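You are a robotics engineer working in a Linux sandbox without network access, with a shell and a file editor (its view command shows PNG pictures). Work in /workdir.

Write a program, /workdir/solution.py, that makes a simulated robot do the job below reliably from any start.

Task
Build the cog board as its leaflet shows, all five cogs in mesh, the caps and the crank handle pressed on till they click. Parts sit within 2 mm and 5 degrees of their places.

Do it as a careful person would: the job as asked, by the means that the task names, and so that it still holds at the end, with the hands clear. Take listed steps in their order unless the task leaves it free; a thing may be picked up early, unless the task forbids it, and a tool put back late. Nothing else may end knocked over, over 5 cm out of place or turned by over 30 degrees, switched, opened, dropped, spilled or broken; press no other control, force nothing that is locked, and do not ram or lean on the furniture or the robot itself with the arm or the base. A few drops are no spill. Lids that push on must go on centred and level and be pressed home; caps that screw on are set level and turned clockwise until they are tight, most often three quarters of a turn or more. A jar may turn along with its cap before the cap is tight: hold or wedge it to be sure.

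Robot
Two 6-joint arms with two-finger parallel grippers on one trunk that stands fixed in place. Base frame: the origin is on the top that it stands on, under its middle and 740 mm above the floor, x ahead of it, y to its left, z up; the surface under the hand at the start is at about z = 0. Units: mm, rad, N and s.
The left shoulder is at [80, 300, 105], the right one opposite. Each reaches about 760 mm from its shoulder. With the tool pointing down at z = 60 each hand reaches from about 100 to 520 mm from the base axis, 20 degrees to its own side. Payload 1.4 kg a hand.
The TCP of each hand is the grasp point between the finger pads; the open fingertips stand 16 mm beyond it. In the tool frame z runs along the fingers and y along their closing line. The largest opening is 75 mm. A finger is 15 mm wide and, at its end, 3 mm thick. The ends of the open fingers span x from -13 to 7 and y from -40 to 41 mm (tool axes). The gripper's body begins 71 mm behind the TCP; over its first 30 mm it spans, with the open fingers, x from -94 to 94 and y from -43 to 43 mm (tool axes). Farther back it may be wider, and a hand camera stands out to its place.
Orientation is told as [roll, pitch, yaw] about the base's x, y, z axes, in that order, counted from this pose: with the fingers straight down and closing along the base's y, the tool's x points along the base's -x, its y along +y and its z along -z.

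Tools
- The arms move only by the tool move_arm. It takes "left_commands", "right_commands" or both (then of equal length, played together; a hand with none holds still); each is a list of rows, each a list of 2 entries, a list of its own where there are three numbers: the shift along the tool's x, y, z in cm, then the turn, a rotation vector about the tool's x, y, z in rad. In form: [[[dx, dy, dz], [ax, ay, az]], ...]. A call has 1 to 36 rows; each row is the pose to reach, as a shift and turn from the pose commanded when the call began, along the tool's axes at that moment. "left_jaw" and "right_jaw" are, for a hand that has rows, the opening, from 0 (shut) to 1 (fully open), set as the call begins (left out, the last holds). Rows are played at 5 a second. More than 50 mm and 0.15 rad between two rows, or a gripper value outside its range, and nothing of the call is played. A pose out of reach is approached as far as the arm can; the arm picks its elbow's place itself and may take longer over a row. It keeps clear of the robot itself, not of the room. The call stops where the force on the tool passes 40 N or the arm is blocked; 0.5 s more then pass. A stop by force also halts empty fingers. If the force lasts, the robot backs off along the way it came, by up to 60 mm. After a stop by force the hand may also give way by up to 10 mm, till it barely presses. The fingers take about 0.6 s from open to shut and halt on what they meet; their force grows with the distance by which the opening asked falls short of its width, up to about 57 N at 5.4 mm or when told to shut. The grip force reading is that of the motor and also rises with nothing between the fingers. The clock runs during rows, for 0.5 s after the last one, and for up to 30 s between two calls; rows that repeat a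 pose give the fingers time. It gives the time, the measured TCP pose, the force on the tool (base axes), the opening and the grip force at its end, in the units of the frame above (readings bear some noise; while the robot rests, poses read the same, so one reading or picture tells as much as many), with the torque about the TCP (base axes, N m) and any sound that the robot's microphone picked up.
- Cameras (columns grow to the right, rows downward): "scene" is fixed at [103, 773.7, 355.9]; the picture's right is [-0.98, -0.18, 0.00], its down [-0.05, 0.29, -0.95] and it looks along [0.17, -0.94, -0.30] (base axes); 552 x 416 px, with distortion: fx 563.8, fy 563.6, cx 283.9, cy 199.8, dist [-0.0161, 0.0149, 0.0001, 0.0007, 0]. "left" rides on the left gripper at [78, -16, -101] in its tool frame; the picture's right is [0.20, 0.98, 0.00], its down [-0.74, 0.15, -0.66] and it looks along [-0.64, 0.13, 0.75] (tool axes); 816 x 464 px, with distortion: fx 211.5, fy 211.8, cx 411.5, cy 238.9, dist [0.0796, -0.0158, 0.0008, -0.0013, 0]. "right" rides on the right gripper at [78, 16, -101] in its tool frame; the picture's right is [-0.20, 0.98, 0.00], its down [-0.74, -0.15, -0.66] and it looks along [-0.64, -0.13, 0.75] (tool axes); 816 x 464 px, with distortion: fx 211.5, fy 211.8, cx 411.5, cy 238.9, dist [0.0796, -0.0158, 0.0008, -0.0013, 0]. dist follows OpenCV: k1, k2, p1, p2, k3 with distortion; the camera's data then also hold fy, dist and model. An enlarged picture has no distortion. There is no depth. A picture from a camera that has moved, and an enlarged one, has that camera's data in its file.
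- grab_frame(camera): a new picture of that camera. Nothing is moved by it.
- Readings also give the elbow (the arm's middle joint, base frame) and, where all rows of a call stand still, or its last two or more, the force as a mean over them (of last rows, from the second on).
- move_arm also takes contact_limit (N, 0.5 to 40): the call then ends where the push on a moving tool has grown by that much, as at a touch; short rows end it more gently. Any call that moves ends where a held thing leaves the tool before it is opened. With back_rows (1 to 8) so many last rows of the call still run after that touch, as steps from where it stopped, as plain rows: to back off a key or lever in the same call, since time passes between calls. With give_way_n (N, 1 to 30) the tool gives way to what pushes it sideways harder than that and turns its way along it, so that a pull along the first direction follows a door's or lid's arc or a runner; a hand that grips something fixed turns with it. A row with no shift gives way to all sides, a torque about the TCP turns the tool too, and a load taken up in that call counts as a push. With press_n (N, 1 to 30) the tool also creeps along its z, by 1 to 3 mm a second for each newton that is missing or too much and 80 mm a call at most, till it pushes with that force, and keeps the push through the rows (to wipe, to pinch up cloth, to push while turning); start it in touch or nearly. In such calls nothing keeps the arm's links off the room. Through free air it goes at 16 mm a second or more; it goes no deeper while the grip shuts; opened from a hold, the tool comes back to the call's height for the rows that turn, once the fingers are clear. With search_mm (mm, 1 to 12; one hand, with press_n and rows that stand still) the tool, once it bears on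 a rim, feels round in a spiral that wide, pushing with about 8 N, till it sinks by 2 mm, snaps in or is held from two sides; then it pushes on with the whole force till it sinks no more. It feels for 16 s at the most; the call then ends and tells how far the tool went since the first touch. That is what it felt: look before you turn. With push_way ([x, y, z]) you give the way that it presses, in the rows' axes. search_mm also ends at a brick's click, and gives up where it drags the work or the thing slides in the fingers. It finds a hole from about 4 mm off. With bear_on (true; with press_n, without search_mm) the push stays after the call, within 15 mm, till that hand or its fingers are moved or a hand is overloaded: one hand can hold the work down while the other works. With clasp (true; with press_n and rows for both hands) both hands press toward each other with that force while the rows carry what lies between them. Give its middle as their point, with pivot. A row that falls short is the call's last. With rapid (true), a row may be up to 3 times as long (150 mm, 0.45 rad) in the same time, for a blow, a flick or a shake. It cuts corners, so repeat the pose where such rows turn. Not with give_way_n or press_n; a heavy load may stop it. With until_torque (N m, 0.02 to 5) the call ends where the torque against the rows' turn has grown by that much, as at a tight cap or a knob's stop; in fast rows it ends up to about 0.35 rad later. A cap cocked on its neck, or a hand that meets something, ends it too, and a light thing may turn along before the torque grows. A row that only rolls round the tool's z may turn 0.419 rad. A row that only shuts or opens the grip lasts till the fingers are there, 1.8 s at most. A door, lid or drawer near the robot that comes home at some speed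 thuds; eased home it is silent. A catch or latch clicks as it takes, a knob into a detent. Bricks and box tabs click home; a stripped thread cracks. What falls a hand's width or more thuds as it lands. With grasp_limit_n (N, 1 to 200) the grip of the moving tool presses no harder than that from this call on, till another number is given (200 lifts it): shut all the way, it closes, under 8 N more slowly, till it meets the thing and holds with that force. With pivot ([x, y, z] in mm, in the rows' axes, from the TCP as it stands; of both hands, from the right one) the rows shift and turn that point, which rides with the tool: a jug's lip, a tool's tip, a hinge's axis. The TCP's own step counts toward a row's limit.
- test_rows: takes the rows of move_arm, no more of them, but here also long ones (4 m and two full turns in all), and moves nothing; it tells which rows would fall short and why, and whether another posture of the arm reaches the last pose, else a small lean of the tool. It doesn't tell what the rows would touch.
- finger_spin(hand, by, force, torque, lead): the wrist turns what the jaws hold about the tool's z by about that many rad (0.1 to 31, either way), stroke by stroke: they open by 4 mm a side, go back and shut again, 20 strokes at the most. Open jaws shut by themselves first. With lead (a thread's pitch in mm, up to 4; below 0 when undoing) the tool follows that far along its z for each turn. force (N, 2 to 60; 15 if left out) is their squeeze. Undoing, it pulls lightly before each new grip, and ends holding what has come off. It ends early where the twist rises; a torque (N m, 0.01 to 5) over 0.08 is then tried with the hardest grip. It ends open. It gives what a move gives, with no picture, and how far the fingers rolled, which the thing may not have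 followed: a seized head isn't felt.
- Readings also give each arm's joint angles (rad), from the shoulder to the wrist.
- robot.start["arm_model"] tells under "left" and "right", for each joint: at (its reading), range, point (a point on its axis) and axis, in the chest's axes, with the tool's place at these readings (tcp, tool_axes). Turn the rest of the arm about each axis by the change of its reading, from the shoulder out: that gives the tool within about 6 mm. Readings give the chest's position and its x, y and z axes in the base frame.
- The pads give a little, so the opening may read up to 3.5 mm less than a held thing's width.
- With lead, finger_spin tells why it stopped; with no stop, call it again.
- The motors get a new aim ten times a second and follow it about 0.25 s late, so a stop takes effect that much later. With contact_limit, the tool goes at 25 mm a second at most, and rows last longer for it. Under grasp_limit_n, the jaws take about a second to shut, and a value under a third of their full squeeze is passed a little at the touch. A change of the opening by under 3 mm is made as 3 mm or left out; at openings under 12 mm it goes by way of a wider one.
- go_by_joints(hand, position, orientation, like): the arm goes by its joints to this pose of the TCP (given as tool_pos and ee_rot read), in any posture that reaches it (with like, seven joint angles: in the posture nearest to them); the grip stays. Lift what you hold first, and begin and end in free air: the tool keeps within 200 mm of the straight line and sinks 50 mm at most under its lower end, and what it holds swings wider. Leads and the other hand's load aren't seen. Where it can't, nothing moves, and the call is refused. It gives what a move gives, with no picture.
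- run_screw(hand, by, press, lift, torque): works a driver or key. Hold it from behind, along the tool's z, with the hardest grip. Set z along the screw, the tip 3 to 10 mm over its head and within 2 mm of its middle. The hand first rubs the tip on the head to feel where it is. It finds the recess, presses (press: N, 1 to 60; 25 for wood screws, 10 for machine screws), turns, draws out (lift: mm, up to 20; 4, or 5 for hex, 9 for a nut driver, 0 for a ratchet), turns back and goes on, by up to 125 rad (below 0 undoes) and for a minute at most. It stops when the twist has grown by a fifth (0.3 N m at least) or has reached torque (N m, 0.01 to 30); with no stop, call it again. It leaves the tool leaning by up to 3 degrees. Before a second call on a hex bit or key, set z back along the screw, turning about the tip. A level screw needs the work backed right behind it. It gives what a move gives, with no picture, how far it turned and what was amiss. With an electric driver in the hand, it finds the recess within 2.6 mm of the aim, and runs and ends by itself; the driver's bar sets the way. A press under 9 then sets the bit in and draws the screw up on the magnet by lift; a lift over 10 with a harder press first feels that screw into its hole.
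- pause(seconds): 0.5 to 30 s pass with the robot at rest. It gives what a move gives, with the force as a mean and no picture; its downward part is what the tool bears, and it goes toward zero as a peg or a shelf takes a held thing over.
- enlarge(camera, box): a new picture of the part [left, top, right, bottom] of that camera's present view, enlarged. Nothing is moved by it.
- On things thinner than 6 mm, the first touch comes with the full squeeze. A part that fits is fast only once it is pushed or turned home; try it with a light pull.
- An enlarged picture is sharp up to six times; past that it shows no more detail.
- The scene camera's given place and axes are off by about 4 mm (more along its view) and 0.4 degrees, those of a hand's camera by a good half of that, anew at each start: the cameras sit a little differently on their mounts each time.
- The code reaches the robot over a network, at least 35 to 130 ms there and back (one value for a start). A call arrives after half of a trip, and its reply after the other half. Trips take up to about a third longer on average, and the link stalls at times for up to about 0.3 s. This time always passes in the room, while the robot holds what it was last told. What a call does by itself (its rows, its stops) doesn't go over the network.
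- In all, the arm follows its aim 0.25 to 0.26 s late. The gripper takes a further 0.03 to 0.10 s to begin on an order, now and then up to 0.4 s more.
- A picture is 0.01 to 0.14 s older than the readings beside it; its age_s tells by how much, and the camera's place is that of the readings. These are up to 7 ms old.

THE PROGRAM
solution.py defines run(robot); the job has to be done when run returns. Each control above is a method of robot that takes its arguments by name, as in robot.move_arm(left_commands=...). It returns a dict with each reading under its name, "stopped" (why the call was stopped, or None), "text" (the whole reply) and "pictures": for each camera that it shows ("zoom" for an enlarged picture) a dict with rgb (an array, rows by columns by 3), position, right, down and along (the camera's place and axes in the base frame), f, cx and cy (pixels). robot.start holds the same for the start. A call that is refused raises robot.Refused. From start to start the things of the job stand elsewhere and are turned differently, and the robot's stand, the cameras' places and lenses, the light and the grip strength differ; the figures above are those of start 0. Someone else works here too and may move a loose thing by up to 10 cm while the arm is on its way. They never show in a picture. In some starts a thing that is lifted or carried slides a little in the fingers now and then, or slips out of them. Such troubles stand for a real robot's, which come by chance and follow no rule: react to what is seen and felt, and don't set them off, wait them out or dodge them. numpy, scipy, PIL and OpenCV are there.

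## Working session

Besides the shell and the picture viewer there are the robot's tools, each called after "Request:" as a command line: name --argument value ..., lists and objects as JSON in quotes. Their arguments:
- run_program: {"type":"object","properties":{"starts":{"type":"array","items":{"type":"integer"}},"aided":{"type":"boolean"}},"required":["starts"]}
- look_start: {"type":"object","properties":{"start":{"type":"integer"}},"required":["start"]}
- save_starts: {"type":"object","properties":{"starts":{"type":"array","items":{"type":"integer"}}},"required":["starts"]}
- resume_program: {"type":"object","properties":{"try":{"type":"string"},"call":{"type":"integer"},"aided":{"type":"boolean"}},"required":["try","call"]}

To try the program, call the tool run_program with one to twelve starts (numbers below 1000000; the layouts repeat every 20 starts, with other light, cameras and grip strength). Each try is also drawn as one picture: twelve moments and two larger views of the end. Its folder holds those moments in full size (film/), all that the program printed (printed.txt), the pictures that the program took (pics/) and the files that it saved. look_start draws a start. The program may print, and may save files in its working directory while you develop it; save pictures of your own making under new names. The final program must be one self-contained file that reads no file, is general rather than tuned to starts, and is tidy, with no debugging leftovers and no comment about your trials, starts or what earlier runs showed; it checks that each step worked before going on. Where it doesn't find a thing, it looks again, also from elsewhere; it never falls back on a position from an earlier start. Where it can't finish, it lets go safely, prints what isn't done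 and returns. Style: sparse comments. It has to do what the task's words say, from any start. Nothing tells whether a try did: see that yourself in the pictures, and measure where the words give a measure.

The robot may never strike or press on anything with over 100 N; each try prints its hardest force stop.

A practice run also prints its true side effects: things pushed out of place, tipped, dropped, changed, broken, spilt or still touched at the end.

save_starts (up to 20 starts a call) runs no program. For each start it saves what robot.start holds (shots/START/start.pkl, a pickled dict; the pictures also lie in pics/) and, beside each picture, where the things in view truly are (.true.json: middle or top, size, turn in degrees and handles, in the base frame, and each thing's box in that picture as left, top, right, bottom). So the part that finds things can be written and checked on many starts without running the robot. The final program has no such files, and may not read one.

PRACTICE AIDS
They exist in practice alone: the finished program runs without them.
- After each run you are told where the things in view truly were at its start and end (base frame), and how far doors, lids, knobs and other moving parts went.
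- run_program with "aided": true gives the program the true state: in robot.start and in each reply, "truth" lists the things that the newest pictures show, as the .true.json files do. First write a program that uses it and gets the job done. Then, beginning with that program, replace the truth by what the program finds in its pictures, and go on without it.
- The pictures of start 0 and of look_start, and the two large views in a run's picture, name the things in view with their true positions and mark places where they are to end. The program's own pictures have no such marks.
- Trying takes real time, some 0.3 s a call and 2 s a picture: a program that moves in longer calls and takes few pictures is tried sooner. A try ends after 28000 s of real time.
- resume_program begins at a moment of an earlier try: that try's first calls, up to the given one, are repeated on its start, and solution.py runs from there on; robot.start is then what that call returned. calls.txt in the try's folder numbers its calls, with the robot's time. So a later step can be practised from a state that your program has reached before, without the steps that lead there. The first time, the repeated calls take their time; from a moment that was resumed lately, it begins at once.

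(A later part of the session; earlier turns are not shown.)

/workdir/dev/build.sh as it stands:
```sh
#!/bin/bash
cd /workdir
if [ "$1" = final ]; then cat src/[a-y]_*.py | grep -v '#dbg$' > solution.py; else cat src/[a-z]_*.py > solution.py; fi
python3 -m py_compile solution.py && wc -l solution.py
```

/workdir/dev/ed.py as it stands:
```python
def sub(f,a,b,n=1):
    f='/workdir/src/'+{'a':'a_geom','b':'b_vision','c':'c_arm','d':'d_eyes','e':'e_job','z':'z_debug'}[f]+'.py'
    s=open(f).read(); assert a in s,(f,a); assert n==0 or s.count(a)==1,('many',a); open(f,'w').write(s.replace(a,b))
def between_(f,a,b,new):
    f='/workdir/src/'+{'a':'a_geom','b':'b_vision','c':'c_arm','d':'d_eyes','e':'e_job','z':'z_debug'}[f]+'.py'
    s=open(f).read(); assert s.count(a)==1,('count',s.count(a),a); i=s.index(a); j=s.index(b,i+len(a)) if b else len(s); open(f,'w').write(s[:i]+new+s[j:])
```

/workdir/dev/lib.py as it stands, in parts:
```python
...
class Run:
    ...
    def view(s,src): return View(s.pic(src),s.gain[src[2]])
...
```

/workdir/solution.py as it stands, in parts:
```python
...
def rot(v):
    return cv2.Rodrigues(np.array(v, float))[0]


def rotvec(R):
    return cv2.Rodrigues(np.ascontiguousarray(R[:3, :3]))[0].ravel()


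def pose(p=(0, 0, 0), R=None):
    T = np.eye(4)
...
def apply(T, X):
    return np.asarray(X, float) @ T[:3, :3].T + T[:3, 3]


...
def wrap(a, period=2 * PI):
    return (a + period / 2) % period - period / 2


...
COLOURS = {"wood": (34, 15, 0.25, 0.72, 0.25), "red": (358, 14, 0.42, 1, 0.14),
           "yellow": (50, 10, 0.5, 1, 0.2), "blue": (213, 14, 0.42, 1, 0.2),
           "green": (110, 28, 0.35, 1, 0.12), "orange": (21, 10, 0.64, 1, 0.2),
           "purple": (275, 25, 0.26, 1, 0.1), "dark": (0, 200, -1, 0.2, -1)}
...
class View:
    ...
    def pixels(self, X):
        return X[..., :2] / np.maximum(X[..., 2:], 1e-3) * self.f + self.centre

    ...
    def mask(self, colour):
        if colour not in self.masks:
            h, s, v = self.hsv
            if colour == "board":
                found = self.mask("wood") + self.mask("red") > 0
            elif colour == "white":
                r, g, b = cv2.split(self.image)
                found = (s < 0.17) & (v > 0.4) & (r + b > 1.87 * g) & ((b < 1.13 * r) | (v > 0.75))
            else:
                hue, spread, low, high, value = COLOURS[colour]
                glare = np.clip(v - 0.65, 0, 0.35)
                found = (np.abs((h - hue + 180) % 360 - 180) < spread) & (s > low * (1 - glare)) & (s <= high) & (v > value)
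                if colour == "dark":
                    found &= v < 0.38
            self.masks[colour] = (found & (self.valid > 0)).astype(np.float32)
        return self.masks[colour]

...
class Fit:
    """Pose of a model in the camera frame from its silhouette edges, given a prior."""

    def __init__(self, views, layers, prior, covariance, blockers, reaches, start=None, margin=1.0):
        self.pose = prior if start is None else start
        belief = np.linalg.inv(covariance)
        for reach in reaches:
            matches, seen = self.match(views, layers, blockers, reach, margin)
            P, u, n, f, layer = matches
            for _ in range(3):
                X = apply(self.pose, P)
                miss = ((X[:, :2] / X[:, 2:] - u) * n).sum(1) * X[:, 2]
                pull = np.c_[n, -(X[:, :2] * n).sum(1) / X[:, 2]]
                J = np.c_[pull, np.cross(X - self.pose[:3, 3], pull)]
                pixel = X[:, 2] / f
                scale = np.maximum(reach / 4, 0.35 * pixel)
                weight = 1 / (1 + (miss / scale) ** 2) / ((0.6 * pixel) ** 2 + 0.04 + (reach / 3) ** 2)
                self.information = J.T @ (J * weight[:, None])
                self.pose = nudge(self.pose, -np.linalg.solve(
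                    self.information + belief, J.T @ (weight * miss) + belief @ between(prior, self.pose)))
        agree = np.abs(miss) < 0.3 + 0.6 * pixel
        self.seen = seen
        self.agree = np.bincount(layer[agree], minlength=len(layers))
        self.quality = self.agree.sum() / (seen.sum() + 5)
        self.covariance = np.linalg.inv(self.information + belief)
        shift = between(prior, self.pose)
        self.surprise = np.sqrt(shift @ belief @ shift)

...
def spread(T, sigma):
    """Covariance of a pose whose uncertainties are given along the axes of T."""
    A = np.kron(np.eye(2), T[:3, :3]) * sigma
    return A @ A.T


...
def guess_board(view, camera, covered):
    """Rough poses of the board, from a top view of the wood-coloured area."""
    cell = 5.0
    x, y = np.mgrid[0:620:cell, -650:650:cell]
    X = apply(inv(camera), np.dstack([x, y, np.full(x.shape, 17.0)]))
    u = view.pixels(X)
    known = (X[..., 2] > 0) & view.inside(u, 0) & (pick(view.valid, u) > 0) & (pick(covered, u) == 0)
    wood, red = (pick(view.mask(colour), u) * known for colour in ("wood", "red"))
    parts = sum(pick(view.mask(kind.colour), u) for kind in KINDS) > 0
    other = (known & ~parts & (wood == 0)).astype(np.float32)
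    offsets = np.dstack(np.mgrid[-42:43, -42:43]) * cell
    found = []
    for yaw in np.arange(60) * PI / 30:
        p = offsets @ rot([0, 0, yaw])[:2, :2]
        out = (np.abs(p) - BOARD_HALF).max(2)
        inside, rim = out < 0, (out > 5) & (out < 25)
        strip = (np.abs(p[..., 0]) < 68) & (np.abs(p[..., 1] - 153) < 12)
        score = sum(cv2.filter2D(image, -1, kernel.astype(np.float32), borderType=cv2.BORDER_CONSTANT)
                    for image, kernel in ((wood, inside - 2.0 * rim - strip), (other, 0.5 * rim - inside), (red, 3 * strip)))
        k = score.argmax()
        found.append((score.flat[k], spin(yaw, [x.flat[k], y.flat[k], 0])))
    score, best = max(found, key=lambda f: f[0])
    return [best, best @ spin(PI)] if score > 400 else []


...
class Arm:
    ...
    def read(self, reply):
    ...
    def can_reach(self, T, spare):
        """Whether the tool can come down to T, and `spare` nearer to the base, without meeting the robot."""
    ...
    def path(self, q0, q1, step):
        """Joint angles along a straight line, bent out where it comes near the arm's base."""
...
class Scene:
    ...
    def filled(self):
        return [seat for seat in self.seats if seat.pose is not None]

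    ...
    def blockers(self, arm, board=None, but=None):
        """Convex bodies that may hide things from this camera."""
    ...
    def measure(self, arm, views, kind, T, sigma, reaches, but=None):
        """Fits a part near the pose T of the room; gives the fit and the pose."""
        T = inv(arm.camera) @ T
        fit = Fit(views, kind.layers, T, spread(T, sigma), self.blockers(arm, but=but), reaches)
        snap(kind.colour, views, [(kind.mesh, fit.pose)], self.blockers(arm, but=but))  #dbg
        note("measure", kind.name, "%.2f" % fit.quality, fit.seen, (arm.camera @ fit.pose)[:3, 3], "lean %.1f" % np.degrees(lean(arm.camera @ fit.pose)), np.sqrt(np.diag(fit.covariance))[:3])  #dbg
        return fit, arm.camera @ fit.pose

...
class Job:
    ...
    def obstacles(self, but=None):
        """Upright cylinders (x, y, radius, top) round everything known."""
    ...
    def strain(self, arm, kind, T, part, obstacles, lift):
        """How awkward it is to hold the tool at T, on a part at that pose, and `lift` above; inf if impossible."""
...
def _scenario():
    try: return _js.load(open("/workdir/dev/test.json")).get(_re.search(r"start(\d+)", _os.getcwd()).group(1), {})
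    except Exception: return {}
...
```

View /workdir/runs/024_start1006/film.png

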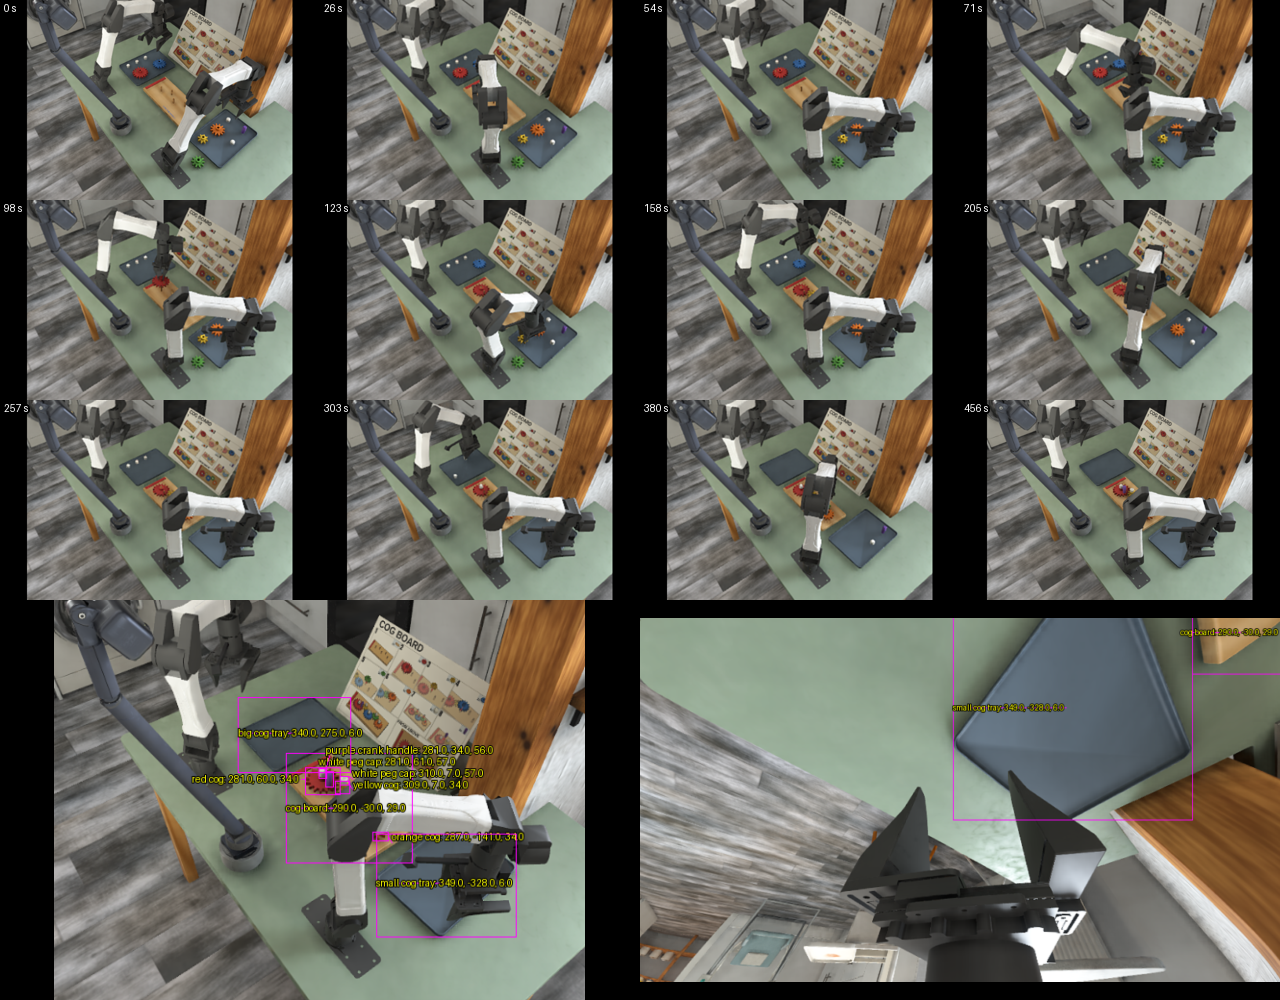

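Request:
run_program --starts '[100,104,105]'

```text
start 100: the program ran to its end; ended at 599 s after 492 calls; force stops 1, the hardest at 41 N; side effects: none; picture: runs/025_start100/film.png
truly, at the start (base frame, mm): cog board middle [290.0, -130.0, 29.0], turned -90.0 degrees; red cog middle [275.0, 150.0, 17.0], turned 142.0 degrees; yellow cog middle [255.0, -380.0, 17.0], turned -154.0 degrees; blue cog middle [405.0, 145.0, 17.0], turned 68.0 degrees; orange cog middle [345.0, -390.0, 17.0], turned -6.0 degrees; white peg cap middle [250.0, 237.0, 13.0], turned -90.0 degrees; white peg cap middle [310.0, 237.0, 13.0], turned -90.0 degrees; white peg cap middle [370.0, 237.0, 13.0], turned -90.0 degrees; white peg cap middle [345.0, -480.0, 13.0], turned -90.0 degrees; white peg cap middle [428.0, -385.0, 13.0], turned -90.0 degrees; purple crank handle middle [428.0, -475.0, 27.0], turned -90.0 degrees; big cog tray middle [340.0, 175.0, 6.0], turned -90.0 degrees; small cog tray middle [340.0, -430.0, 6.0], turned -90.0 degrees; cog board leaflet middle [598.0, -23.0, 133.0], turned -90.0 degrees
truly, at the end (base frame, mm): cog board middle [290.0, -130.0, 29.0], turned -90.0 degrees; red cog middle [282.0, -39.0, 34.0], turned -89.0 degrees; yellow cog middle [310.0, -92.0, 34.0], turned -74.0 degrees; blue cog middle [281.0, -141.0, 34.0], turned 47.0 degrees; green cog middle [315.0, -193.0, 34.0], turned 174.0 degrees; orange cog middle [286.0, -242.0, 34.0], turned 11.0 degrees; white peg cap middle [282.0, -141.0, 57.0], turned -151.0 degrees; white peg cap middle [281.0, -39.0, 57.0], turned -178.0 degrees; white peg cap middle [310.0, -93.0, 57.0], turned -180.0 degrees; white peg cap middle [286.0, -242.0, 57.0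], turned -30.0 degrees; white peg cap middle [314.0, -193.0, 57.0], turned -68.0 degrees; purple crank handle middle [282.0, -65.0, 56.0], turned -9.0 degrees; small cog tray middle [340.0, -430.0, 6.0], turned -90.0 degrees; big cog tray middle [340.0, 175.0, 6.0], turned -90.0 degrees
scenario {'drop': {'1': [0.0, 65, 0, 0], '5': [0.0, 55, 0, 0], '10': [0.0, 75, 0, 0]}, 'weak': ['6', '10']}
test drop
the yellow cog has slipped out
test drop
the cap has slipped out
test drop
the handle has slipped out
the right arm was stopped: stopped in row 3 (right hand): the force on the tool passed its limit at 41 N (the readings are from after the stop); the commanded pose is now the measured one
The cog board is built.
calls 492 cpu 24

start 104: the program ran to its end; ended at 1134 s after 699 calls; force stops 0; side effects: cog cap3 on the floor; picture: runs/025_start104/film.png
truly, at the start (base frame, mm): cog board middle [290.0, -230.0, 29.0], turned -90.0 degrees; red cog middle [275.0, 50.0, 17.0], turned 142.0 degrees; yellow cog middle [276.0, -598.0, 17.0], turned 129.0 degrees; blue cog middle [405.0, 45.0, 17.0], turned 68.0 degrees; green cog middle [109.0, -505.0, 13.0], turned 62.0 degrees; orange cog middle [353.0, -494.0, 17.0], turned 4.0 degrees; white peg cap middle [250.0, 137.0, 13.0], turned -90.0 degrees; white peg cap middle [310.0, 137.0, 13.0], turned -90.0 degrees; white peg cap middle [370.0, 137.0, 13.0], turned -90.0 degrees; white peg cap middle [368.0, -583.0, 13.0], turned -80.0 degrees; white peg cap middle [434.0, -476.0, 13.0], turned -80.0 degrees; purple crank handle middle [449.0, -564.0, 27.0], turned -80.0 degrees; small cog tray middle [355.0, -535.0, 6.0], turned -80.0 degrees; big cog tray middle [340.0, 75.0, 6.0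], turned -90.0 degrees
truly, at the end (base frame, mm): cog board middle [290.0, -230.0, 29.0], turned -90.0 degrees; red cog middle [280.0, -139.0, 34.0], turned -90.0 degrees; yellow cog middle [309.0, -193.0, 34.0], turned 150.0 degrees; blue cog middle [281.0, -242.0, 34.0], turned 48.0 degrees; green cog middle [313.0, -293.0, 34.0], turned 100.0 degrees; orange cog middle [285.0, -342.0, 34.0], turned 41.0 degrees; white peg cap middle [281.0, -139.0, 57.0], turned -120.0 degrees; white peg cap middle [282.0, -241.0, 57.0], turned -140.0 degrees; white peg cap middle [310.0, -193.0, 57.0], turned -127.0 degrees; white peg cap middle [66.0, -1441.0, -730.0], turned -140.0 degrees; white peg cap middle [314.0, -293.0, 57.0], turned 11.0 degrees; purple crank handle middle [280.0, -165.0, 56.0], turned 144.0 degrees; small cog tray middle [355.0, -535.0, 6.0], turned -80.0 degrees; big cog tray middle [340.0, 75.0, 6.0], turned -90.0 degrees
scenario {'drop': {'4': [0.75, 115, 0, 0], '9': [0.2, 110, 1.2, -1.0], '10': [0.6, 125, 0.3, 0]}}
the red cog is not between the fingers
test drop
the orange cog has slipped out
test drop
the cap has slipped out
the cap is not where it was
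the cap is not where it was
the cap is not where it was
the cap is not where it was
the cap is not where it was
the cap is not where it was
the cap is not where it was
test drop
the handle has slipped out
Not done: cap over the orange cog
calls 699 cpu 104

start 105: the program ran to its end; ended at 628 s after 462 calls; force stops 0; side effects: none; picture: runs/025_start105/film.png
truly, at the start (base frame, mm): cog board middle [290.0, -130.0, 29.0], turned -90.0 degrees; red cog middle [275.0, 150.0, 17.0], turned 142.0 degrees; yellow cog middle [118.0, -423.0, 13.0], turned 165.0 degrees; blue cog middle [405.0, 145.0, 17.0], turned 68.0 degrees; green cog middle [184.0, -518.0, 13.0], turned -26.0 degrees; orange cog middle [360.0, -409.0, 17.0], turned -9.0 degrees; white peg cap middle [250.0, 237.0, 13.0], turned -90.0 degrees; white peg cap middle [310.0, 237.0, 13.0], turned -90.0 degrees; white peg cap middle [370.0, 237.0, 13.0], turned -90.0 degrees; white peg cap middle [356.0, -499.0, 13.0], turned -93.0 degrees; white peg cap middle [443.0, -408.0, 13.0], turned -93.0 degrees; purple crank handle middle [439.0, -498.0, 27.0], turned -93.0 degrees; big cog tray middle [340.0, 175.0, 6.0], turned -90.0 degrees; small cog tray middle [353.0, -449.0, 6.0], turned -93.0 degrees; cog board leaflet middle [588.0, -14.0, 133.0], turned -90.0 degrees
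truly, at the end (base frame, mm): cog board middle [290.0, -130.0, 29.0], turned -90.0 degrees; red cog middle [281.0, -39.0, 34.0], turned -90.0 degrees; yellow cog middle [310.0, -93.0, 34.0], turned -74.0 degrees; blue cog middle [282.0, -141.0, 34.0], turned 46.0 degrees; green cog middle [314.0, -193.0, 34.0], turned -6.0 degrees; orange cog middle [286.0, -241.0, 34.0], turned 40.0 degrees; white peg cap middle [281.0, -39.0, 57.0], turned -176.0 degrees; white peg cap middle [282.0, -141.0, 57.0], turned 136.0 degrees; white peg cap middle [310.0, -93.0, 57.0], turned -178.0 degrees; white peg cap middle [286.0, -241.0, 57.0], turned -52.0 degrees; white peg cap middle [314.0, -193.0, 57.0], turned 17.0 degrees; purple crank handle middle [281.0, -66.0, 56.0], turned 69.0 degrees; small cog tray middle [353.0, -449.0, 6.0], turned -93.0 degrees; big cog tray middle [340.0, 175.0, 6.0], turned -90.0 degrees
scenario {'drop': {'0': [0.55, 115, 0, 0], '5': [0.3, 100, 1.2, 0.7]}, 'blind': {'3': 3}}
test drop
the red cog has slipped out
test drop
the cap has slipped out
The cog board is built.
calls 462 cpu 35
```

```bash
cd /workdir; dev/build.sh final; python3 -m pyflakes solution.py 2>&1 | head; awk 'length > 120 {print FILENAME": "FNR": "length": "$0}' solution.py; python3 - <<'EOF'
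import re,ast
s=open('/workdir/solution.py').read()
t=ast.parse(s)
names=set()
for n in ast.walk(t):
    if isinstance(n,(ast.FunctionDef,ast.ClassDef)): names.add(n.name)
    if isinstance(n,ast.Name) and isinstance(n.ctx,ast.Store): names.add(n.id)
    if isinstance(n,ast.Attribute) and isinstance(n.ctx,ast.Store): names.add(n.attr)
    if isinstance(n,ast.arg): names.add(n.arg)
for n in sorted(names):
    if len(re.findall(r'\b'+n+r'\b',s))<2: print('once',n)
# attribute stored but never loaded
st={n.attr for n in ast.walk(t) if isinstance(n,ast.Attribute) and isinstance(n.ctx,ast.Store)}
ld={n.attr for n in ast.walk(t) if isinstance(n,ast.Attribute) and isinstance(n.ctx,ast.Load)}
print('never loaded',st-ld)
# locals never loaded
for f in ast.walk(t):
    if isinstance(f,ast.FunctionDef):
        a={n.id for n in ast.walk(f) if isinstance(n,ast.Name) and isinstance(n.ctx,ast.Store)}|{x.arg for x in f.args.args}
        b={n.id for n in ast.walk(f) if isinstance(n,ast.Name) and isinstance(n.ctx,ast.Load)}
        if a-b-{'_','self'}: print(f.name,a-b-{'_','self'})
EOF
grep -n "note(\|snap(\|trace(\|_extra\|#dbg\|\.force\|open(\|import " solution.py; grep -n "#" solution.py | grep -v "# -----"
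```

```text
1782 solution.py
python3.13: No module named pyflakes
solution.py: 383: 124:                 found = (np.abs((h - hue + 180) % 360 - 180) < spread) & (s > low * (1 - glare)) & (s <= high) & (v > value)
solution.py: 515: 125:                     for image, kernel in ((wood, inside - 2.0 * rim - strip), (other, 0.5 * rim - inside), (red, 3 * strip)))
solution.py: 538: 121:             u = view.pixels(apply(T, spots + away @ rot([0, 0, np.radians(angle)]).T * r + [0, 0, z])).astype(np.float32)
solution.py: 1038: 123:             out += [(planes, board @ seat.pose) for seat in self.filled() if seat is not but for planes in seat.kind.hulls]
solution.py: 1187: 121:                 fit, T = self.measure(arm, [view], kind, start, [10] * 3 + [0.2] * 3, [5, 5, 4, 4, 3, 3, 2, 1.5, 1, 0.7])
solution.py: 1198: 126:             fit = Fit(views, kind.layers, tool @ start, spread(tool, sigma), self.blockers(arm, but=arm), reaches, margin=0.6)
solution.py: 1542: 121:                 if np.isfinite(self.strain(arm, kind, T, thing.pose, self.obstacles(thing), 30)) and arm.can_reach(T, 5):
once rotvec
never loaded set()
2:import cv2
3:import numpy as np
4:from scipy.spatial import ConvexHull
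5:from scipy.spatial.transform import Rotation
1060:        doubt = np.sqrt(np.trace(covariance[:3, :3]) + 200 ** 2 * np.trace(covariance[3:, 3:]))
1066:                    and np.trace(fit.covariance[:3, :3]) < 3 ** 2)
317:# hue, hue tolerance, least and most saturation, least value
620:# Errors of an arm's readings: joint offsets, sag, tool, base, and what is left at the present pose.
1008:    # pictures
1056:    # the board
1121:    # the parts
1262:    # moving about
1291:    # looking round
1373:    # planning
1515:    # handling
1592:    # putting on
1709:    # the whole job
```

```bash
cd /workdir; cat > /tmp/e3.py <<'EOF'
import sys; sys.path.insert(0,'/workdir/dev')
from ed import *
sub('a','''def rotvec(R):
    return cv2.Rodrigues(np.ascontiguousarray(R[:3, :3]))[0].ravel()


''','')
sub('b','''                hue, spread, low, high, value = COLOURS[colour]
                glare = np.clip(v - 0.65, 0, 0.35)
                found = (np.abs((h - hue + 180) % 360 - 180) < spread) & (s > low * (1 - glare)) & (s <= high) & (v > value)
''','''                hue, band, low, high, value = COLOURS[colour]
                glare = np.clip(v - 0.65, 0, 0.35)
                found = (np.abs(wrap(h - hue, 360)) < band) & (s > low * (1 - glare)) & (s <= high) & (v > value)
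''')
sub('b','''        score = sum(cv2.filter2D(image, -1, kernel.astype(np.float32), borderType=cv2.BORDER_CONSTANT)
                    for image, kernel in ((wood, inside - 2.0 * rim - strip), (other, 0.5 * rim - inside), (red, 3 * strip)))
''','''        terms = (wood, inside - 2.0 * rim - strip), (other, 0.5 * rim - inside), (red, 3 * strip)
        score = sum(cv2.filter2D(image, -1, kernel.astype(np.float32), borderType=cv2.BORDER_CONSTANT)
                    for image, kernel in terms)
''')
sub('b','''            u = view.pixels(apply(T, spots + away @ rot([0, 0, np.radians(angle)]).T * r + [0, 0, z])).astype(np.float32)
''','''            edge = spots + away @ rot([0, 0, np.radians(angle)]).T * r + [0, 0, z]
            u = view.pixels(apply(T, edge)).astype(np.float32)
''')
sub('d','''            out += [(planes, board @ seat.pose) for seat in self.filled() if seat is not but for planes in seat.kind.hulls]
''','''            out += [(planes, board @ seat.pose) for seat in self.filled() if seat is not but
                    for planes in seat.kind.hulls]
''')
sub('d','''                fit, T = self.measure(arm, [view], kind, start, [10] * 3 + [0.2] * 3, [5, 5, 4, 4, 3, 3, 2, 1.5, 1, 0.7])
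''','''                fit, T = self.measure(arm, [view], kind, start, [10] * 3 + [0.2] * 3,
                                      [5, 5, 4, 4, 3, 3, 2, 1.5, 1, 0.7])
''')
sub('d','''            fit = Fit(views, kind.layers, tool @ start, spread(tool, sigma), self.blockers(arm, but=arm), reaches, margin=0.6)
''','''            fit = Fit(views, kind.layers, tool @ start, spread(tool, sigma), self.blockers(arm, but=arm),
                      reaches, margin=0.6)
''')
sub('b','''blockers, reaches, start=None, margin=1.0):
        self.pose = prior if start is None else start
''','''blockers, reaches, margin=1.0):
        self.pose = prior
''')
sub('e','''                if np.isfinite(self.strain(arm, kind, T, thing.pose, self.obstacles(thing), 30)) and arm.can_reach(T, 5):
''','''                cost = self.strain(arm, kind, T, thing.pose, self.obstacles(thing), 30)
                if np.isfinite(cost) and arm.can_reach(T, 5):
''')
EOF
grep -n "start=" src/*.py; python3 /tmp/e3.py && dev/build.sh final;  awk 'length > 120 {print FILENAME": "FNR": "length": "$0}' solution.py; grep -n "rotvec(" solution.py
```

```text
src/b_vision.py:300:    def __init__(self, views, layers, prior, covariance, blockers, reaches, start=None, margin=1.0):
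1784 solution.py
45:    turn = Rotation.from_matrix(B[:3, :3] @ A[:3, :3].T).as_rotvec()
```

```bash
cd /workdir; rm -rf runs/00* runs/01[0-5]*; echo '{}' > dev/test.json.empty; dev/build.sh; cp -r src dev/src_026
```

```text
1893 solution.py
```

Request:
run_program --starts '[200,202,203,204,205,207,209,210]'

```text
start 200: the program ran to its end; ended at 504 s after 417 calls; force stops 0; side effects: none; picture: runs/026_start200/film.png
truly, at the start (base frame, mm): cog board middle [290.0, -130.0, 29.0], turned -90.0 degrees; red cog middle [275.0, 150.0, 17.0], turned 142.0 degrees; yellow cog middle [255.0, -380.0, 17.0], turned -154.0 degrees; blue cog middle [405.0, 145.0, 17.0], turned 68.0 degrees; green cog middle [99.0, -438.0, 13.0], turned -166.0 degrees; orange cog middle [345.0, -390.0, 17.0], turned -6.0 degrees; white peg cap middle [250.0, 237.0, 13.0], turned -90.0 degrees; white peg cap middle [310.0, 237.0, 13.0], turned -90.0 degrees; white peg cap middle [370.0, 237.0, 13.0], turned -90.0 degrees; white peg cap middle [345.0, -480.0, 13.0], turned -90.0 degrees; white peg cap middle [428.0, -385.0, 13.0], turned -90.0 degrees; purple crank handle middle [428.0, -475.0, 27.0], turned -90.0 degrees; big cog tray middle [340.0, 175.0, 6.0], turned -90.0 degrees; small cog tray middle [340.0, -430.0, 6.0], turned -90.0 degrees; cog board leaflet middle [598.0, -23.0, 133.0], turned -90.0 degrees
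truly, at the end (base frame, mm): cog board middle [290.0, -130.0, 29.0], turned -90.0 degrees; red cog middle [281.0, -39.0, 34.0], turned -68.0 degrees; yellow cog middle [309.0, -93.0, 34.0], turned 16.0 degrees; blue cog middle [281.0, -141.0, 34.0], turned 46.0 degrees; green cog middle [314.0, -193.0, 34.0], turned 30.0 degrees; orange cog middle [286.0, -242.0, 34.0], turned 69.0 degrees; white peg cap middle [310.0, -93.0, 57.0], turned -150.0 degrees; white peg cap middle [282.0, -141.0, 57.0], turned -139.0 degrees; white peg cap middle [281.0, -39.0, 57.0], turned -130.0 degrees; white peg cap middle [286.0, -242.0, 57.0], turned -30.0 degrees; white peg cap middle [314.0, -193.0, 57.0], turned 19.0 degrees; purple crank handle middle [291.0, -64.0, 56.0], turned 12.0 degrees; small cog tray middle [340.0, -430.0, 6.0], turned -90.0 degrees; big cog tray middle [340.0, 175.0, 6.0], turned -90.0 degrees
the yellow cog is not between the fingers
The cog board is built.
calls 417 cpu 21

start 202: the program ran to its end; ended at 460 s after 352 calls; force stops 0; side effects: none; picture: runs/026_start202/film.png
truly, at the start (base frame, mm): cog board middle [290.0, -130.0, 29.0], turned -90.0 degrees; red cog middle [275.0, 150.0, 17.0], turned 142.0 degrees; yellow cog middle [259.0, -473.0, 17.0], turned 162.0 degrees; blue cog middle [405.0, 145.0, 17.0], turned 68.0 degrees; green cog middle [149.0, -405.0, 13.0], turned 4.0 degrees; orange cog middle [353.0, -406.0, 17.0], turned -1.0 degrees; white peg cap middle [250.0, 237.0, 13.0], turned -90.0 degrees; white peg cap middle [310.0, 237.0, 13.0], turned -90.0 degrees; white peg cap middle [370.0, 237.0, 13.0], turned -90.0 degrees; white peg cap middle [360.0, -496.0, 13.0], turned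 -85.0 degrees; white peg cap middle [435.0, -395.0, 13.0], turned -85.0 degrees; purple crank handle middle [443.0, -484.0, 27.0], turned -85.0 degrees; big cog tray middle [340.0, 175.0, 6.0], turned -90.0 degrees; small cog tray middle [351.0, -447.0, 6.0], turned -85.0 degrees; cog board leaflet middle [595.0, 16.0, 133.0], turned -93.0 degrees
truly, at the end (base frame, mm): cog board middle [290.0, -130.0, 29.0], turned -90.0 degrees; red cog middle [281.0, -39.0, 34.0], turned -91.0 degrees; yellow cog middle [310.0, -93.0, 34.0], turned -74.0 degrees; blue cog middle [281.0, -141.0, 34.0], turned 21.0 degrees; green cog middle [314.0, -194.0, 34.0], turned 173.0 degrees; orange cog middle [285.0, -242.0, 34.0], turned 41.0 degrees; white peg cap middle [281.0, -39.0, 57.0], turned -131.0 degrees; white peg cap middle [282.0, -141.0, 57.0], turned -85.0 degrees; white peg cap middle [310.0, -93.0, 57.0], turned 179.0 degrees; white peg cap middle [286.0, -242.0, 57.0], turned -44.0 degrees; white peg cap middle [314.0, -193.0, 57.0], turned 23.0 degrees; purple crank handle middle [280.0, -66.0, 56.0], turned 84.0 degrees; small cog tray middle [351.0, -447.0, 6.0], turned -85.0 degrees; big cog tray middle [340.0, 175.0, 6.0], turned -90.0 degrees
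the cap is not between the fingers
The cog board is built.
calls 352 cpu 20

start 203: the program ran to its end; ended at 516 s after 386 calls; force stops 0; side effects: none; picture: runs/026_start203/film.png
truly, at the start (base frame, mm): cog board middle [290.0, 120.0, 29.0], turned -90.0 degrees; red cog middle [275.0, 400.0, 17.0], turned 142.0 degrees; yellow cog middle [254.0, -150.0, 17.0], turned -151.0 degrees; blue cog middle [405.0, 395.0, 17.0], turned 68.0 degrees; green cog middle [274.0, -258.0, 17.0], turned -155.0 degrees; orange cog middle [344.0, -155.0, 17.0], turned -3.0 degrees; white peg cap middle [250.0, 487.0, 13.0], turned -90.0 degrees; white peg cap middle [310.0, 487.0, 13.0], turned -90.0 degrees; white peg cap middle [370.0, 487.0, 13.0], turned -90.0 degrees; white peg cap middle [348.0, -245.0, 13.0], turned -87.0 degrees; white peg cap middle [427.0, -146.0, 13.0], turned -87.0 degrees; purple crank handle middle [431.0, -236.0, 27.0], turned -87.0 degrees; small cog tray middle [341.0, -195.0, 6.0], turned -87.0 degrees; big cog tray middle [340.0, 425.0, 6.0], turned -90.0 degrees; cog board leaflet middle [598.0, 232.0, 133.0], turned -90.0 degrees
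truly, at the end (base frame, mm): cog board middle [290.0, 120.0, 29.0], turned -90.0 degrees; red cog middle [281.0, 211.0, 34.0], turned -90.0 degrees; yellow cog middle [309.0, 157.0, 34.0], turned -164.0 degrees; blue cog middle [282.0, 109.0, 34.0], turned 21.0 degrees; green cog middle [314.0, 57.0, 34.0], turned -151.0 degrees; orange cog middle [286.0, 8.0, 34.0], turned 10.0 degrees; white peg cap middle [282.0, 109.0, 57.0], turned 180.0 degrees; white peg cap middle [310.0, 157.0, 57.0], turned -149.0 degrees; white peg cap middle [281.0, 211.0, 57.0], turned -139.0 degrees; white peg cap middle [286.0, 8.0, 57.0], turned -8.0 degrees; white peg cap middle [314.0, 57.0, 57.0], turned -107.0 degrees; purple crank handle middle [280.0, 184.0, 56.0], turned -2.0 degrees; big cog tray middle [340.0, 425.0, 6.0], turned -90.0 degrees; small cog tray middle [341.0, -195.0, 6.0], turned -87.0 degrees; cog board leaflet middle [598.0, 232.0, 133.0], turned -90.0 degrees
the green cog is not between the fingers
The cog board is built.
calls 386 cpu 29

start 204: the program ran to its end; ended at 432 s after 350 calls; force stops 0; side effects: none; picture: runs/026_start204/film.png
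truly, at the start (base frame, mm): cog board middle [290.0, -230.0, 29.0], turned -90.0 degrees; red cog middle [275.0, 50.0, 17.0], turned 142.0 degrees; yellow cog middle [276.0, -598.0, 17.0], turned 129.0 degrees; blue cog middle [405.0, 45.0, 17.0], turned 68.0 degrees; green cog middle [109.0, -505.0, 13.0], turned 62.0 degrees; orange cog middle [353.0, -494.0, 17.0], turned 4.0 degrees; white peg cap middle [250.0, 137.0, 13.0], turned -90.0 degrees; white peg cap middle [310.0, 137.0, 13.0], turned -90.0 degrees; white peg cap middle [370.0, 137.0, 13.0], turned -90.0 degrees; white peg cap middle [368.0, -583.0, 13.0], turned -80.0 degrees; white peg cap middle [434.0, -476.0, 13.0], turned -80.0 degrees; purple crank handle middle [449.0, -564.0, 27.0], turned -80.0 degrees; small cog tray middle [355.0, -535.0, 6.0], turned -80.0 degrees; big cog tray middle [340.0, 75.0, 6.0], turned -90.0 degrees
truly, at the end (base frame, mm): cog board middle [290.0, -230.0, 29.0], turned -90.0 degrees; red cog middle [281.0, -139.0, 34.0], turned -90.0 degrees; yellow cog middle [310.0, -193.0, 34.0], turned -73.0 degrees; blue cog middle [281.0, -242.0, 34.0], turned 47.0 degrees; green cog middle [314.0, -293.0, 34.0], turned 102.0 degrees; orange cog middle [286.0, -341.0, 34.0], turned 11.0 degrees; white peg cap middle [281.0, -139.0, 57.0], turned -108.0 degrees; white peg cap middle [310.0, -193.0, 57.0], turned -130.0 degrees; white peg cap middle [282.0, -241.0, 57.0], turned -128.0 degrees; white peg cap middle [286.0, -342.0, 57.0], turned -41.0 degrees; white peg cap middle [314.0, -293.0, 57.0], turned 0.0 degrees; purple crank handle middle [281.0, -166.0, 56.0], turned 71.0 degrees; small cog tray middle [355.0, -535.0, 6.0], turned -80.0 degrees; big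 cog tray middle [340.0, 75.0, 6.0], turned -90.0 degrees
The cog board is built.
calls 350 cpu 19

start 205: the program ran to its end; ended at 481 s after 371 calls; force stops 0; side effects: none; picture: runs/026_start205/film.png
truly, at the start (base frame, mm): cog board middle [290.0, -130.0, 29.0], turned -90.0 degrees; red cog middle [275.0, 150.0, 17.0], turned 142.0 degrees; yellow cog middle [118.0, -423.0, 13.0], turned 165.0 degrees; blue cog middle [405.0, 145.0, 17.0], turned 68.0 degrees; green cog middle [184.0, -518.0, 13.0], turned -26.0 degrees; orange cog middle [360.0, -409.0, 17.0], turned -9.0 degrees; white peg cap middle [250.0, 237.0, 13.0], turned -90.0 degrees; white peg cap middle [310.0, 237.0, 13.0], turned -90.0 degrees; white peg cap middle [370.0, 237.0, 13.0], turned -90.0 degrees; white peg cap middle [356.0, -499.0, 13.0], turned -93.0 degrees; white peg cap middle [443.0, -408.0, 13.0], turned -93.0 degrees; purple crank handle middle [439.0, -498.0, 27.0], turned -93.0 degrees; big cog tray middle [340.0, 175.0, 6.0], turned -90.0 degrees; small cog tray middle [353.0, -449.0, 6.0], turned -93.0 degrees; cog board leaflet middle [588.0, -14.0, 133.0], turned -90.0 degrees
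truly, at the end (base frame, mm): cog board middle [290.0, -130.0, 29.0], turned -90.0 degrees; red cog middle [281.0, -40.0, 34.0], turned -90.0 degrees; yellow cog middle [309.0, -93.0, 34.0], turned -73.0 degrees; blue cog middle [281.0, -141.0, 34.0], turned 46.0 degrees; green cog middle [313.0, -193.0, 34.0], turned -6.0 degrees; orange cog middle [286.0, -242.0, 34.0], turned 40.0 degrees; white peg cap middle [281.0, -39.0, 57.0], turned -132.0 degrees; white peg cap middle [310.0, -93.0, 57.0], turned -131.0 degrees; white peg cap middle [282.0, -141.0, 57.0], turned -137.0 degrees; white peg cap middle [286.0, -242.0, 57.0], turned -53.0 degrees; white peg cap middle [314.0, -193.0, 57.0], turned -48.0 degrees; purple crank handle middle [281.0, -66.0, 56.0], turned -11.0 degrees; small cog tray middle [353.0, -449.0, 6.0], turned -93.0 degrees; big cog tray middle [340.0, 175.0, 6.0], turned -90.0 degrees
the cap is not between the fingers
The cog board is built.
calls 371 cpu 22

start 207: the program ran to its end; ended at 418 s after 343 calls; force stops 0; side effects: none; picture: runs/026_start207/film.png
truly, at the start (base frame, mm): cog board middle [290.0, -130.0, 29.0], turned -90.0 degrees; red cog middle [275.0, 150.0, 17.0], turned 142.0 degrees; yellow cog middle [127.0, -482.0, 13.0], turned 49.0 degrees; blue cog middle [405.0, 145.0, 17.0], turned 68.0 degrees; green cog middle [275.0, -488.0, 17.0], turned -81.0 degrees; orange cog middle [362.0, -410.0, 17.0], turned -7.0 degrees; white peg cap middle [250.0, 237.0, 13.0], turned -90.0 degrees; white peg cap middle [310.0, 237.0, 13.0], turned -90.0 degrees; white peg cap middle [370.0, 237.0, 13.0], turned -90.0 degrees; white peg cap middle [360.0, -500.0, 13.0], turned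 -91.0 degrees; white peg cap middle [445.0, -406.0, 13.0], turned -91.0 degrees; purple crank handle middle [443.0, -496.0, 27.0], turned -91.0 degrees; big cog tray middle [340.0, 175.0, 6.0], turned -90.0 degrees; small cog tray middle [356.0, -450.0, 6.0], turned -91.0 degrees; cog board leaflet middle [603.0, 17.0, 133.0], turned -88.0 degrees
truly, at the end (base frame, mm): cog board middle [290.0, -130.0, 29.0], turned -90.0 degrees; red cog middle [281.0, -39.0, 34.0], turned -90.0 degrees; yellow cog middle [310.0, -93.0, 34.0], turned -164.0 degrees; blue cog middle [282.0, -141.0, 34.0], turned 47.0 degrees; green cog middle [314.0, -193.0, 34.0], turned -79.0 degrees; orange cog middle [285.0, -242.0, 34.0], turned 41.0 degrees; white peg cap middle [281.0, -39.0, 57.0], turned -129.0 degrees; white peg cap middle [310.0, -93.0, 57.0], turned -132.0 degrees; white peg cap middle [282.0, -141.0, 57.0], turned -139.0 degrees; white peg cap middle [286.0, -242.0, 57.0], turned -52.0 degrees; white peg cap middle [314.0, -193.0, 57.0], turned 20.0 degrees; purple crank handle middle [280.0, -65.0, 56.0], turned 68.0 degrees; small cog tray middle [356.0, -450.0, 6.0], turned -91.0 degrees; big cog tray middle [340.0, 175.0, 6.0], turned -90.0 degrees
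The cog board is built.
calls 343 cpu 19

start 209: the program ran to its end; ended at 476 s after 383 calls; force stops 0; side effects: none; picture: runs/026_start209/film.png
truly, at the start (base frame, mm): cog board middle [290.0, -30.0, 29.0], turned -90.0 degrees; red cog middle [275.0, 250.0, 17.0], turned 142.0 degrees; yellow cog middle [155.0, -332.0, 13.0], turned 143.0 degrees; blue cog middle [405.0, 245.0, 17.0], turned 68.0 degrees; green cog middle [270.0, -376.0, 17.0], turned -81.0 degrees; orange cog middle [357.0, -298.0, 17.0], turned -7.0 degrees; white peg cap middle [250.0, 337.0, 13.0], turned -90.0 degrees; white peg cap middle [310.0, 337.0, 13.0], turned -90.0 degrees; white peg cap middle [370.0, 337.0, 13.0], turned -90.0 degrees; white peg cap middle [355.0, -388.0, 13.0], turned -91.0 degrees; white peg cap middle [440.0, -295.0, 13.0], turned -91.0 degrees; purple crank handle middle [438.0, -385.0, 27.0], turned -91.0 degrees; big cog tray middle [340.0, 275.0, 6.0], turned -90.0 degrees; small cog tray middle [351.0, -338.0, 6.0], turned -91.0 degrees; cog board leaflet middle [605.0, 135.0, 133.0], turned -90.0 degrees
truly, at the end (base frame, mm): cog board middle [290.0, -30.0, 29.0], turned -90.0 degrees; red cog middle [281.0, 61.0, 34.0], turned -90.0 degrees; yellow cog middle [310.0, 8.0, 34.0], turned 152.0 degrees; blue cog middle [282.0, -41.0, 34.0], turned 20.0 degrees; green cog middle [314.0, -93.0, 34.0], turned 31.0 degrees; orange cog middle [285.0, -142.0, 34.0], turned 39.0 degrees; white peg cap middle [281.0, 61.0, 57.0], turned -150.0 degrees; white peg cap middle [282.0, -41.0, 57.0], turned -159.0 degrees; white peg cap middle [310.0, 7.0, 57.0], turned -141.0 degrees; white peg cap middle [286.0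, -142.0, 57.0], turned -41.0 degrees; purple crank handle middle [281.0, 34.0, 56.0], turned -11.0 degrees; small cog tray middle [351.0, -338.0, 6.0], turned -91.0 degrees; big cog tray middle [340.0, 275.0, 6.0], turned -90.0 degrees
the yellow cog does not go down its peg
The cog board is built.
calls 383 cpu 22

start 210: the program ran to its end; ended at 473 s after 386 calls; force stops 0; side effects: none; picture: runs/026_start210/film.png
truly, at the start (base frame, mm): cog board middle [290.0, 20.0, 29.0], turned -90.0 degrees; red cog middle [275.0, 300.0, 17.0], turned 142.0 degrees; yellow cog middle [138.0, -244.0, 13.0], turned 91.0 degrees; blue cog middle [405.0, 295.0, 17.0], turned 68.0 degrees; green cog middle [254.0, -288.0, 17.0], turned 85.0 degrees; orange cog middle [355.0, -265.0, 17.0], turned -6.0 degrees; white peg cap middle [250.0, 387.0, 13.0], turned -90.0 degrees; white peg cap middle [310.0, 387.0, 13.0], turned -90.0 degrees; white peg cap middle [370.0, 387.0, 13.0], turned -90.0 degrees; white peg cap middle [355.0, -355.0, 13.0], turned -90.0 degrees; white peg cap middle [438.0, -260.0, 13.0], turned -90.0 degrees; purple crank handle middle [438.0, -350.0, 27.0], turned -90.0 degrees; small cog tray middle [350.0, -305.0, 6.0], turned -90.0 degrees; big cog tray middle [340.0, 325.0, 6.0], turned -90.0 degrees; cog board leaflet middle [588.0, 153.0, 133.0], turned -91.0 degrees
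truly, at the end (base frame, mm): cog board middle [290.0, 20.0, 29.0], turned -90.0 degrees; red cog middle [281.0, 111.0, 34.0], turned -90.0 degrees; yellow cog middle [310.0, 57.0, 34.0], turned 152.0 degrees; blue cog middle [281.0, 9.0, 34.0], turned 20.0 degrees; green cog middle [314.0, -43.0, 34.0], turned -150.0 degrees; orange cog middle [287.0, -91.0, 34.0], turned 40.0 degrees; white peg cap middle [281.0, 111.0, 57.0], turned -160.0 degrees; white peg cap middle [310.0, 57.0, 57.0], turned -151.0 degrees; white peg cap middle [282.0, 9.0, 57.0], turned -163.0 degrees; white peg cap middle [286.0, -92.0, 57.0], turned -31.0 degrees; white peg cap middle [314.0, -43.0, 57.0], turned -39.0 degrees; purple crank handle middle [281.0, 84.0, 56.0], turned -7.0 degrees; big cog tray middle [340.0, 325.0, 6.0], turned -90.0 degrees; small cog tray middle [350.0, -305.0, 6.0], turned -90.0 degrees; cog board leaflet middle [588.0, 153.0, 133.0], turned -91.0 degrees
The cog board is built.
calls 386 cpu 22
```

```bash
cd /workdir; sed -n '/===== red/,/===== blue/p' runs/026_start200/log.txt | cut -c1-170
```

```text
[36 51s] ===== red cog
[36 51s] route red cog 1.8 left 15 0.15 [276.29 149.24   2.3 ]
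[39 58s] measure red cog 0.99 [612] [276.19 151.11   4.08] lean 0.1 [0.02 0.05 0.13]
[39 58s] pin 6 [-0.5  -0.46  1.  ]
[39 58s] route red cog 2.5 left 270 0.00 [276.19 151.11   4.08]
[42 64s] measure red cog 0.98 [621] [272.68 147.31   4.14] lean 0.2 [0.02 0.05 0.13]
[42 64s] pin 6 [-0.5 -0.5  1. ]
[44 67s] measure red cog 0.99 [536] [274.17 146.21   4.53] lean 0.1 [0.03 0.03 0.1 ]
[47 70s] grip red cog 20.70 [-0.16  0.26 29.15]
[50 77s] load red cog 0.98 [354] surprise 5.8 [2.51 0.12 0.18 0.15 3.19 6.58] [0.03 0.04 0.12]
[50 77s] load red cog 0.99 [361] surprise 1.6 [2.53 0.1  0.18 0.15 3.36 6.59] [0.03 0.04 0.12]
[50 77s] board left True [379  56 110] [380  56 132] doubt 3.3 surprise 2.6 [0.06 0.05 0.16]
[50 77s] miss [-3.62 -2.73 23.69]
[53 80s] load red cog 0.98 [403] surprise 0.3 [-0.02 -0.04  0.05  0.15 -0.01  0.05] [0.03 0.04 0.11]
[53 80s] board left True [404  71 126] [406  71 145] doubt 1.5 surprise 2.2 [0.05 0.05 0.13]
[53 80s] miss [-1.82  1.69 -6.36]
[56 82s] load red cog 0.96 [397] surprise 0.3 [-0.    0.01 -0.03 -0.01 -0.01  0.01] [0.03 0.04 0.11]
[56 82s] board left True [398  70 125] [399  70 143] doubt 0.7 surprise 1.3 [0.05 0.04 0.11]
[56 82s] miss [-2.32  2.17 -5.24]
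[58 84s] settled [-9.07 91.02 61.46] peg [-8.99 90.98]
[59 85s] dipped 0.7 [-0.4  0.9 -0.1]
[59 85s] engaged [-9.77 92.03 53.86]
[60 87s] lower 44.9 0.00 [-8.73 91.2  42.56] lean 0.3 [ 1.6 -1.7  0.9]
[61 88s] lower 33.6 0.00 [-8.25 90.72 34.66] lean 0.3 [ 0.5 -0.1  1. ]
[62 90s] lower 25.7 0.00 [-7.93 90.45 26.38] lean 0.4 [-0.4 -0.5  0.7]
[63 91s] lower 18.5 0.00 [-7.95 90.58 20.59] lean 0.4 [1.  0.5 2.6]
[68 96s] board left True [534 306 150] [542 306 162] doubt 2.0 surprise 0.6 [0.05 0.05 0.1 ]
[68 96s] measure red cog 0.91 [676] [281.6  -39.21  20.68] lean 0.1 [0.03 0.05 0.14]
[68 96s] pin 1 [-0.46  0.5   1.  ]
[68 96s] seat red cog [ 0.27 -0.05 -0.32] lean 0.1 turn 22.7
[68 96s] ===== yellow cog
[69 96s] route yellow cog 1.6 right 345 0.15 [ 256.44 -382.21    2.3 ]
[73 103s] measure yellow cog 0.98 [409] [ 255.83 -381.32    3.83] lean 0.2 [0.03 0.11 0.23]
[76 106s] measure yellow cog 0.00 [382] [ 255.83 -381.32    3.83] lean 0.2 [1.5 1.5 1.5]
[76 106s] SETBACK the yellow cog is not between the fingers
[81 112s] route yellow cog 1.8 right 300 0.00 [ 255.83 -381.32    3.83]
[84 114s] measure yellow cog 0.98 [246] [ 246.25 -443.59    4.45] lean 0.2 [0.07 0.07 0.37]
[84 114s] route yellow cog 1.8 right 300 0.15 [ 246.25 -443.59    4.45]
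[87 116s] measure yellow cog 0.99 [418] [ 246.02 -444.01    4.54] lean 0.3 [0.03 0.11 0.23]
[89 119s] measure yellow cog 0.97 [355] [ 247.46 -445.37    4.54] lean 0.3 [0.04 0.05 0.17]
[94 125s] grip yellow cog 20.70 [ 3.72 -0.36 30.09]
[97 133s] load yellow cog 0.98 [196] surprise 0.3 [ 0.34 -0.01  0.03  0.02 -0.08  0.04] [0.05 0.09 0.22]
[97 133s] board right True [457  78 103] [458  78 107] doubt 2.9 surprise 2.2 [0.03 0.07 0.1 ]
[97 133s] measure red cog 0.97 [148] [281.01 -39.    20.93] lean 0.8 [0.14 0.2  0.62]
[97 133s] pin 0 [0.75 0.83 1.  ]
[97 133s] seat red cog [-0.04  0.22 -0.07] lean 0.9 turn 0.0
[97 133s] miss [-2.8  -4.06 21.07]
[100 135s] load yellow cog 0.97 [226] surprise 0.3 [-0.09 -0.01  0.15  0.05  0.14  0.13] [0.05 0.09 0.21]
[100 135s] board right True [446  64  82] [485  67  86] doubt 1.2 surprise 1.6 [0.03 0.05 0.09]
[100 135s] measure red cog 0.96 [187] [280.91 -38.79  20.89] lean 0.6 [0.11 0.1  0.46]
[100 135s] pin 0 [0.75 0.92 1.58]
[100 135s] seat red cog [-0.13  0.33 -0.12] lean 0.7 turn -0.1
[100 135s] miss [-1.26 -2.25  1.26]
[102 137s] settled [20.49 37.49 68.92] peg [19.49 37.03]
[103 139s] dipped -1.9 [-0.1 -0.2  0.6]
[103 139s] engaged [19.62 36.4  55.04]
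[104 140s] lower 46.0 0.00 [19.55 37.5  47.77] lean 0.2 [1.3 0.9 1.4]
[105 142s] lower 38.8 0.00 [19.87 38.08 38.55] lean 0.5 [0.3 0.1 0.2]
[106 143s] lower 29.5 0.00 [19.62 38.27 29.26] lean 0.2 [ 0.  -0.2  1.3]
[107 145s] lower 20.3 0.00 [19.87 38.4  22.04] lean 0.1 [0.8 0.3 6. ]
[108 146s] lower 18.5 0.00 [19.87 38.39 21.94] lean 0.1 [0.1 0.7 5.4]
[113 150s] board right True [421  25 109] [422  25 117] doubt 2.0 surprise 1.5 [0.03 0.05 0.1 ]
[113 150s] measure yellow cog 0.95 [346] [309.64 -93.    21.02] lean 0.6 [0.05 0.14 0.3 ]
[113 150s] seat yellow cog [-0.33  0.07  0.02] lean 0.6 turn -0.1
[113 150s] ===== blue cog
```

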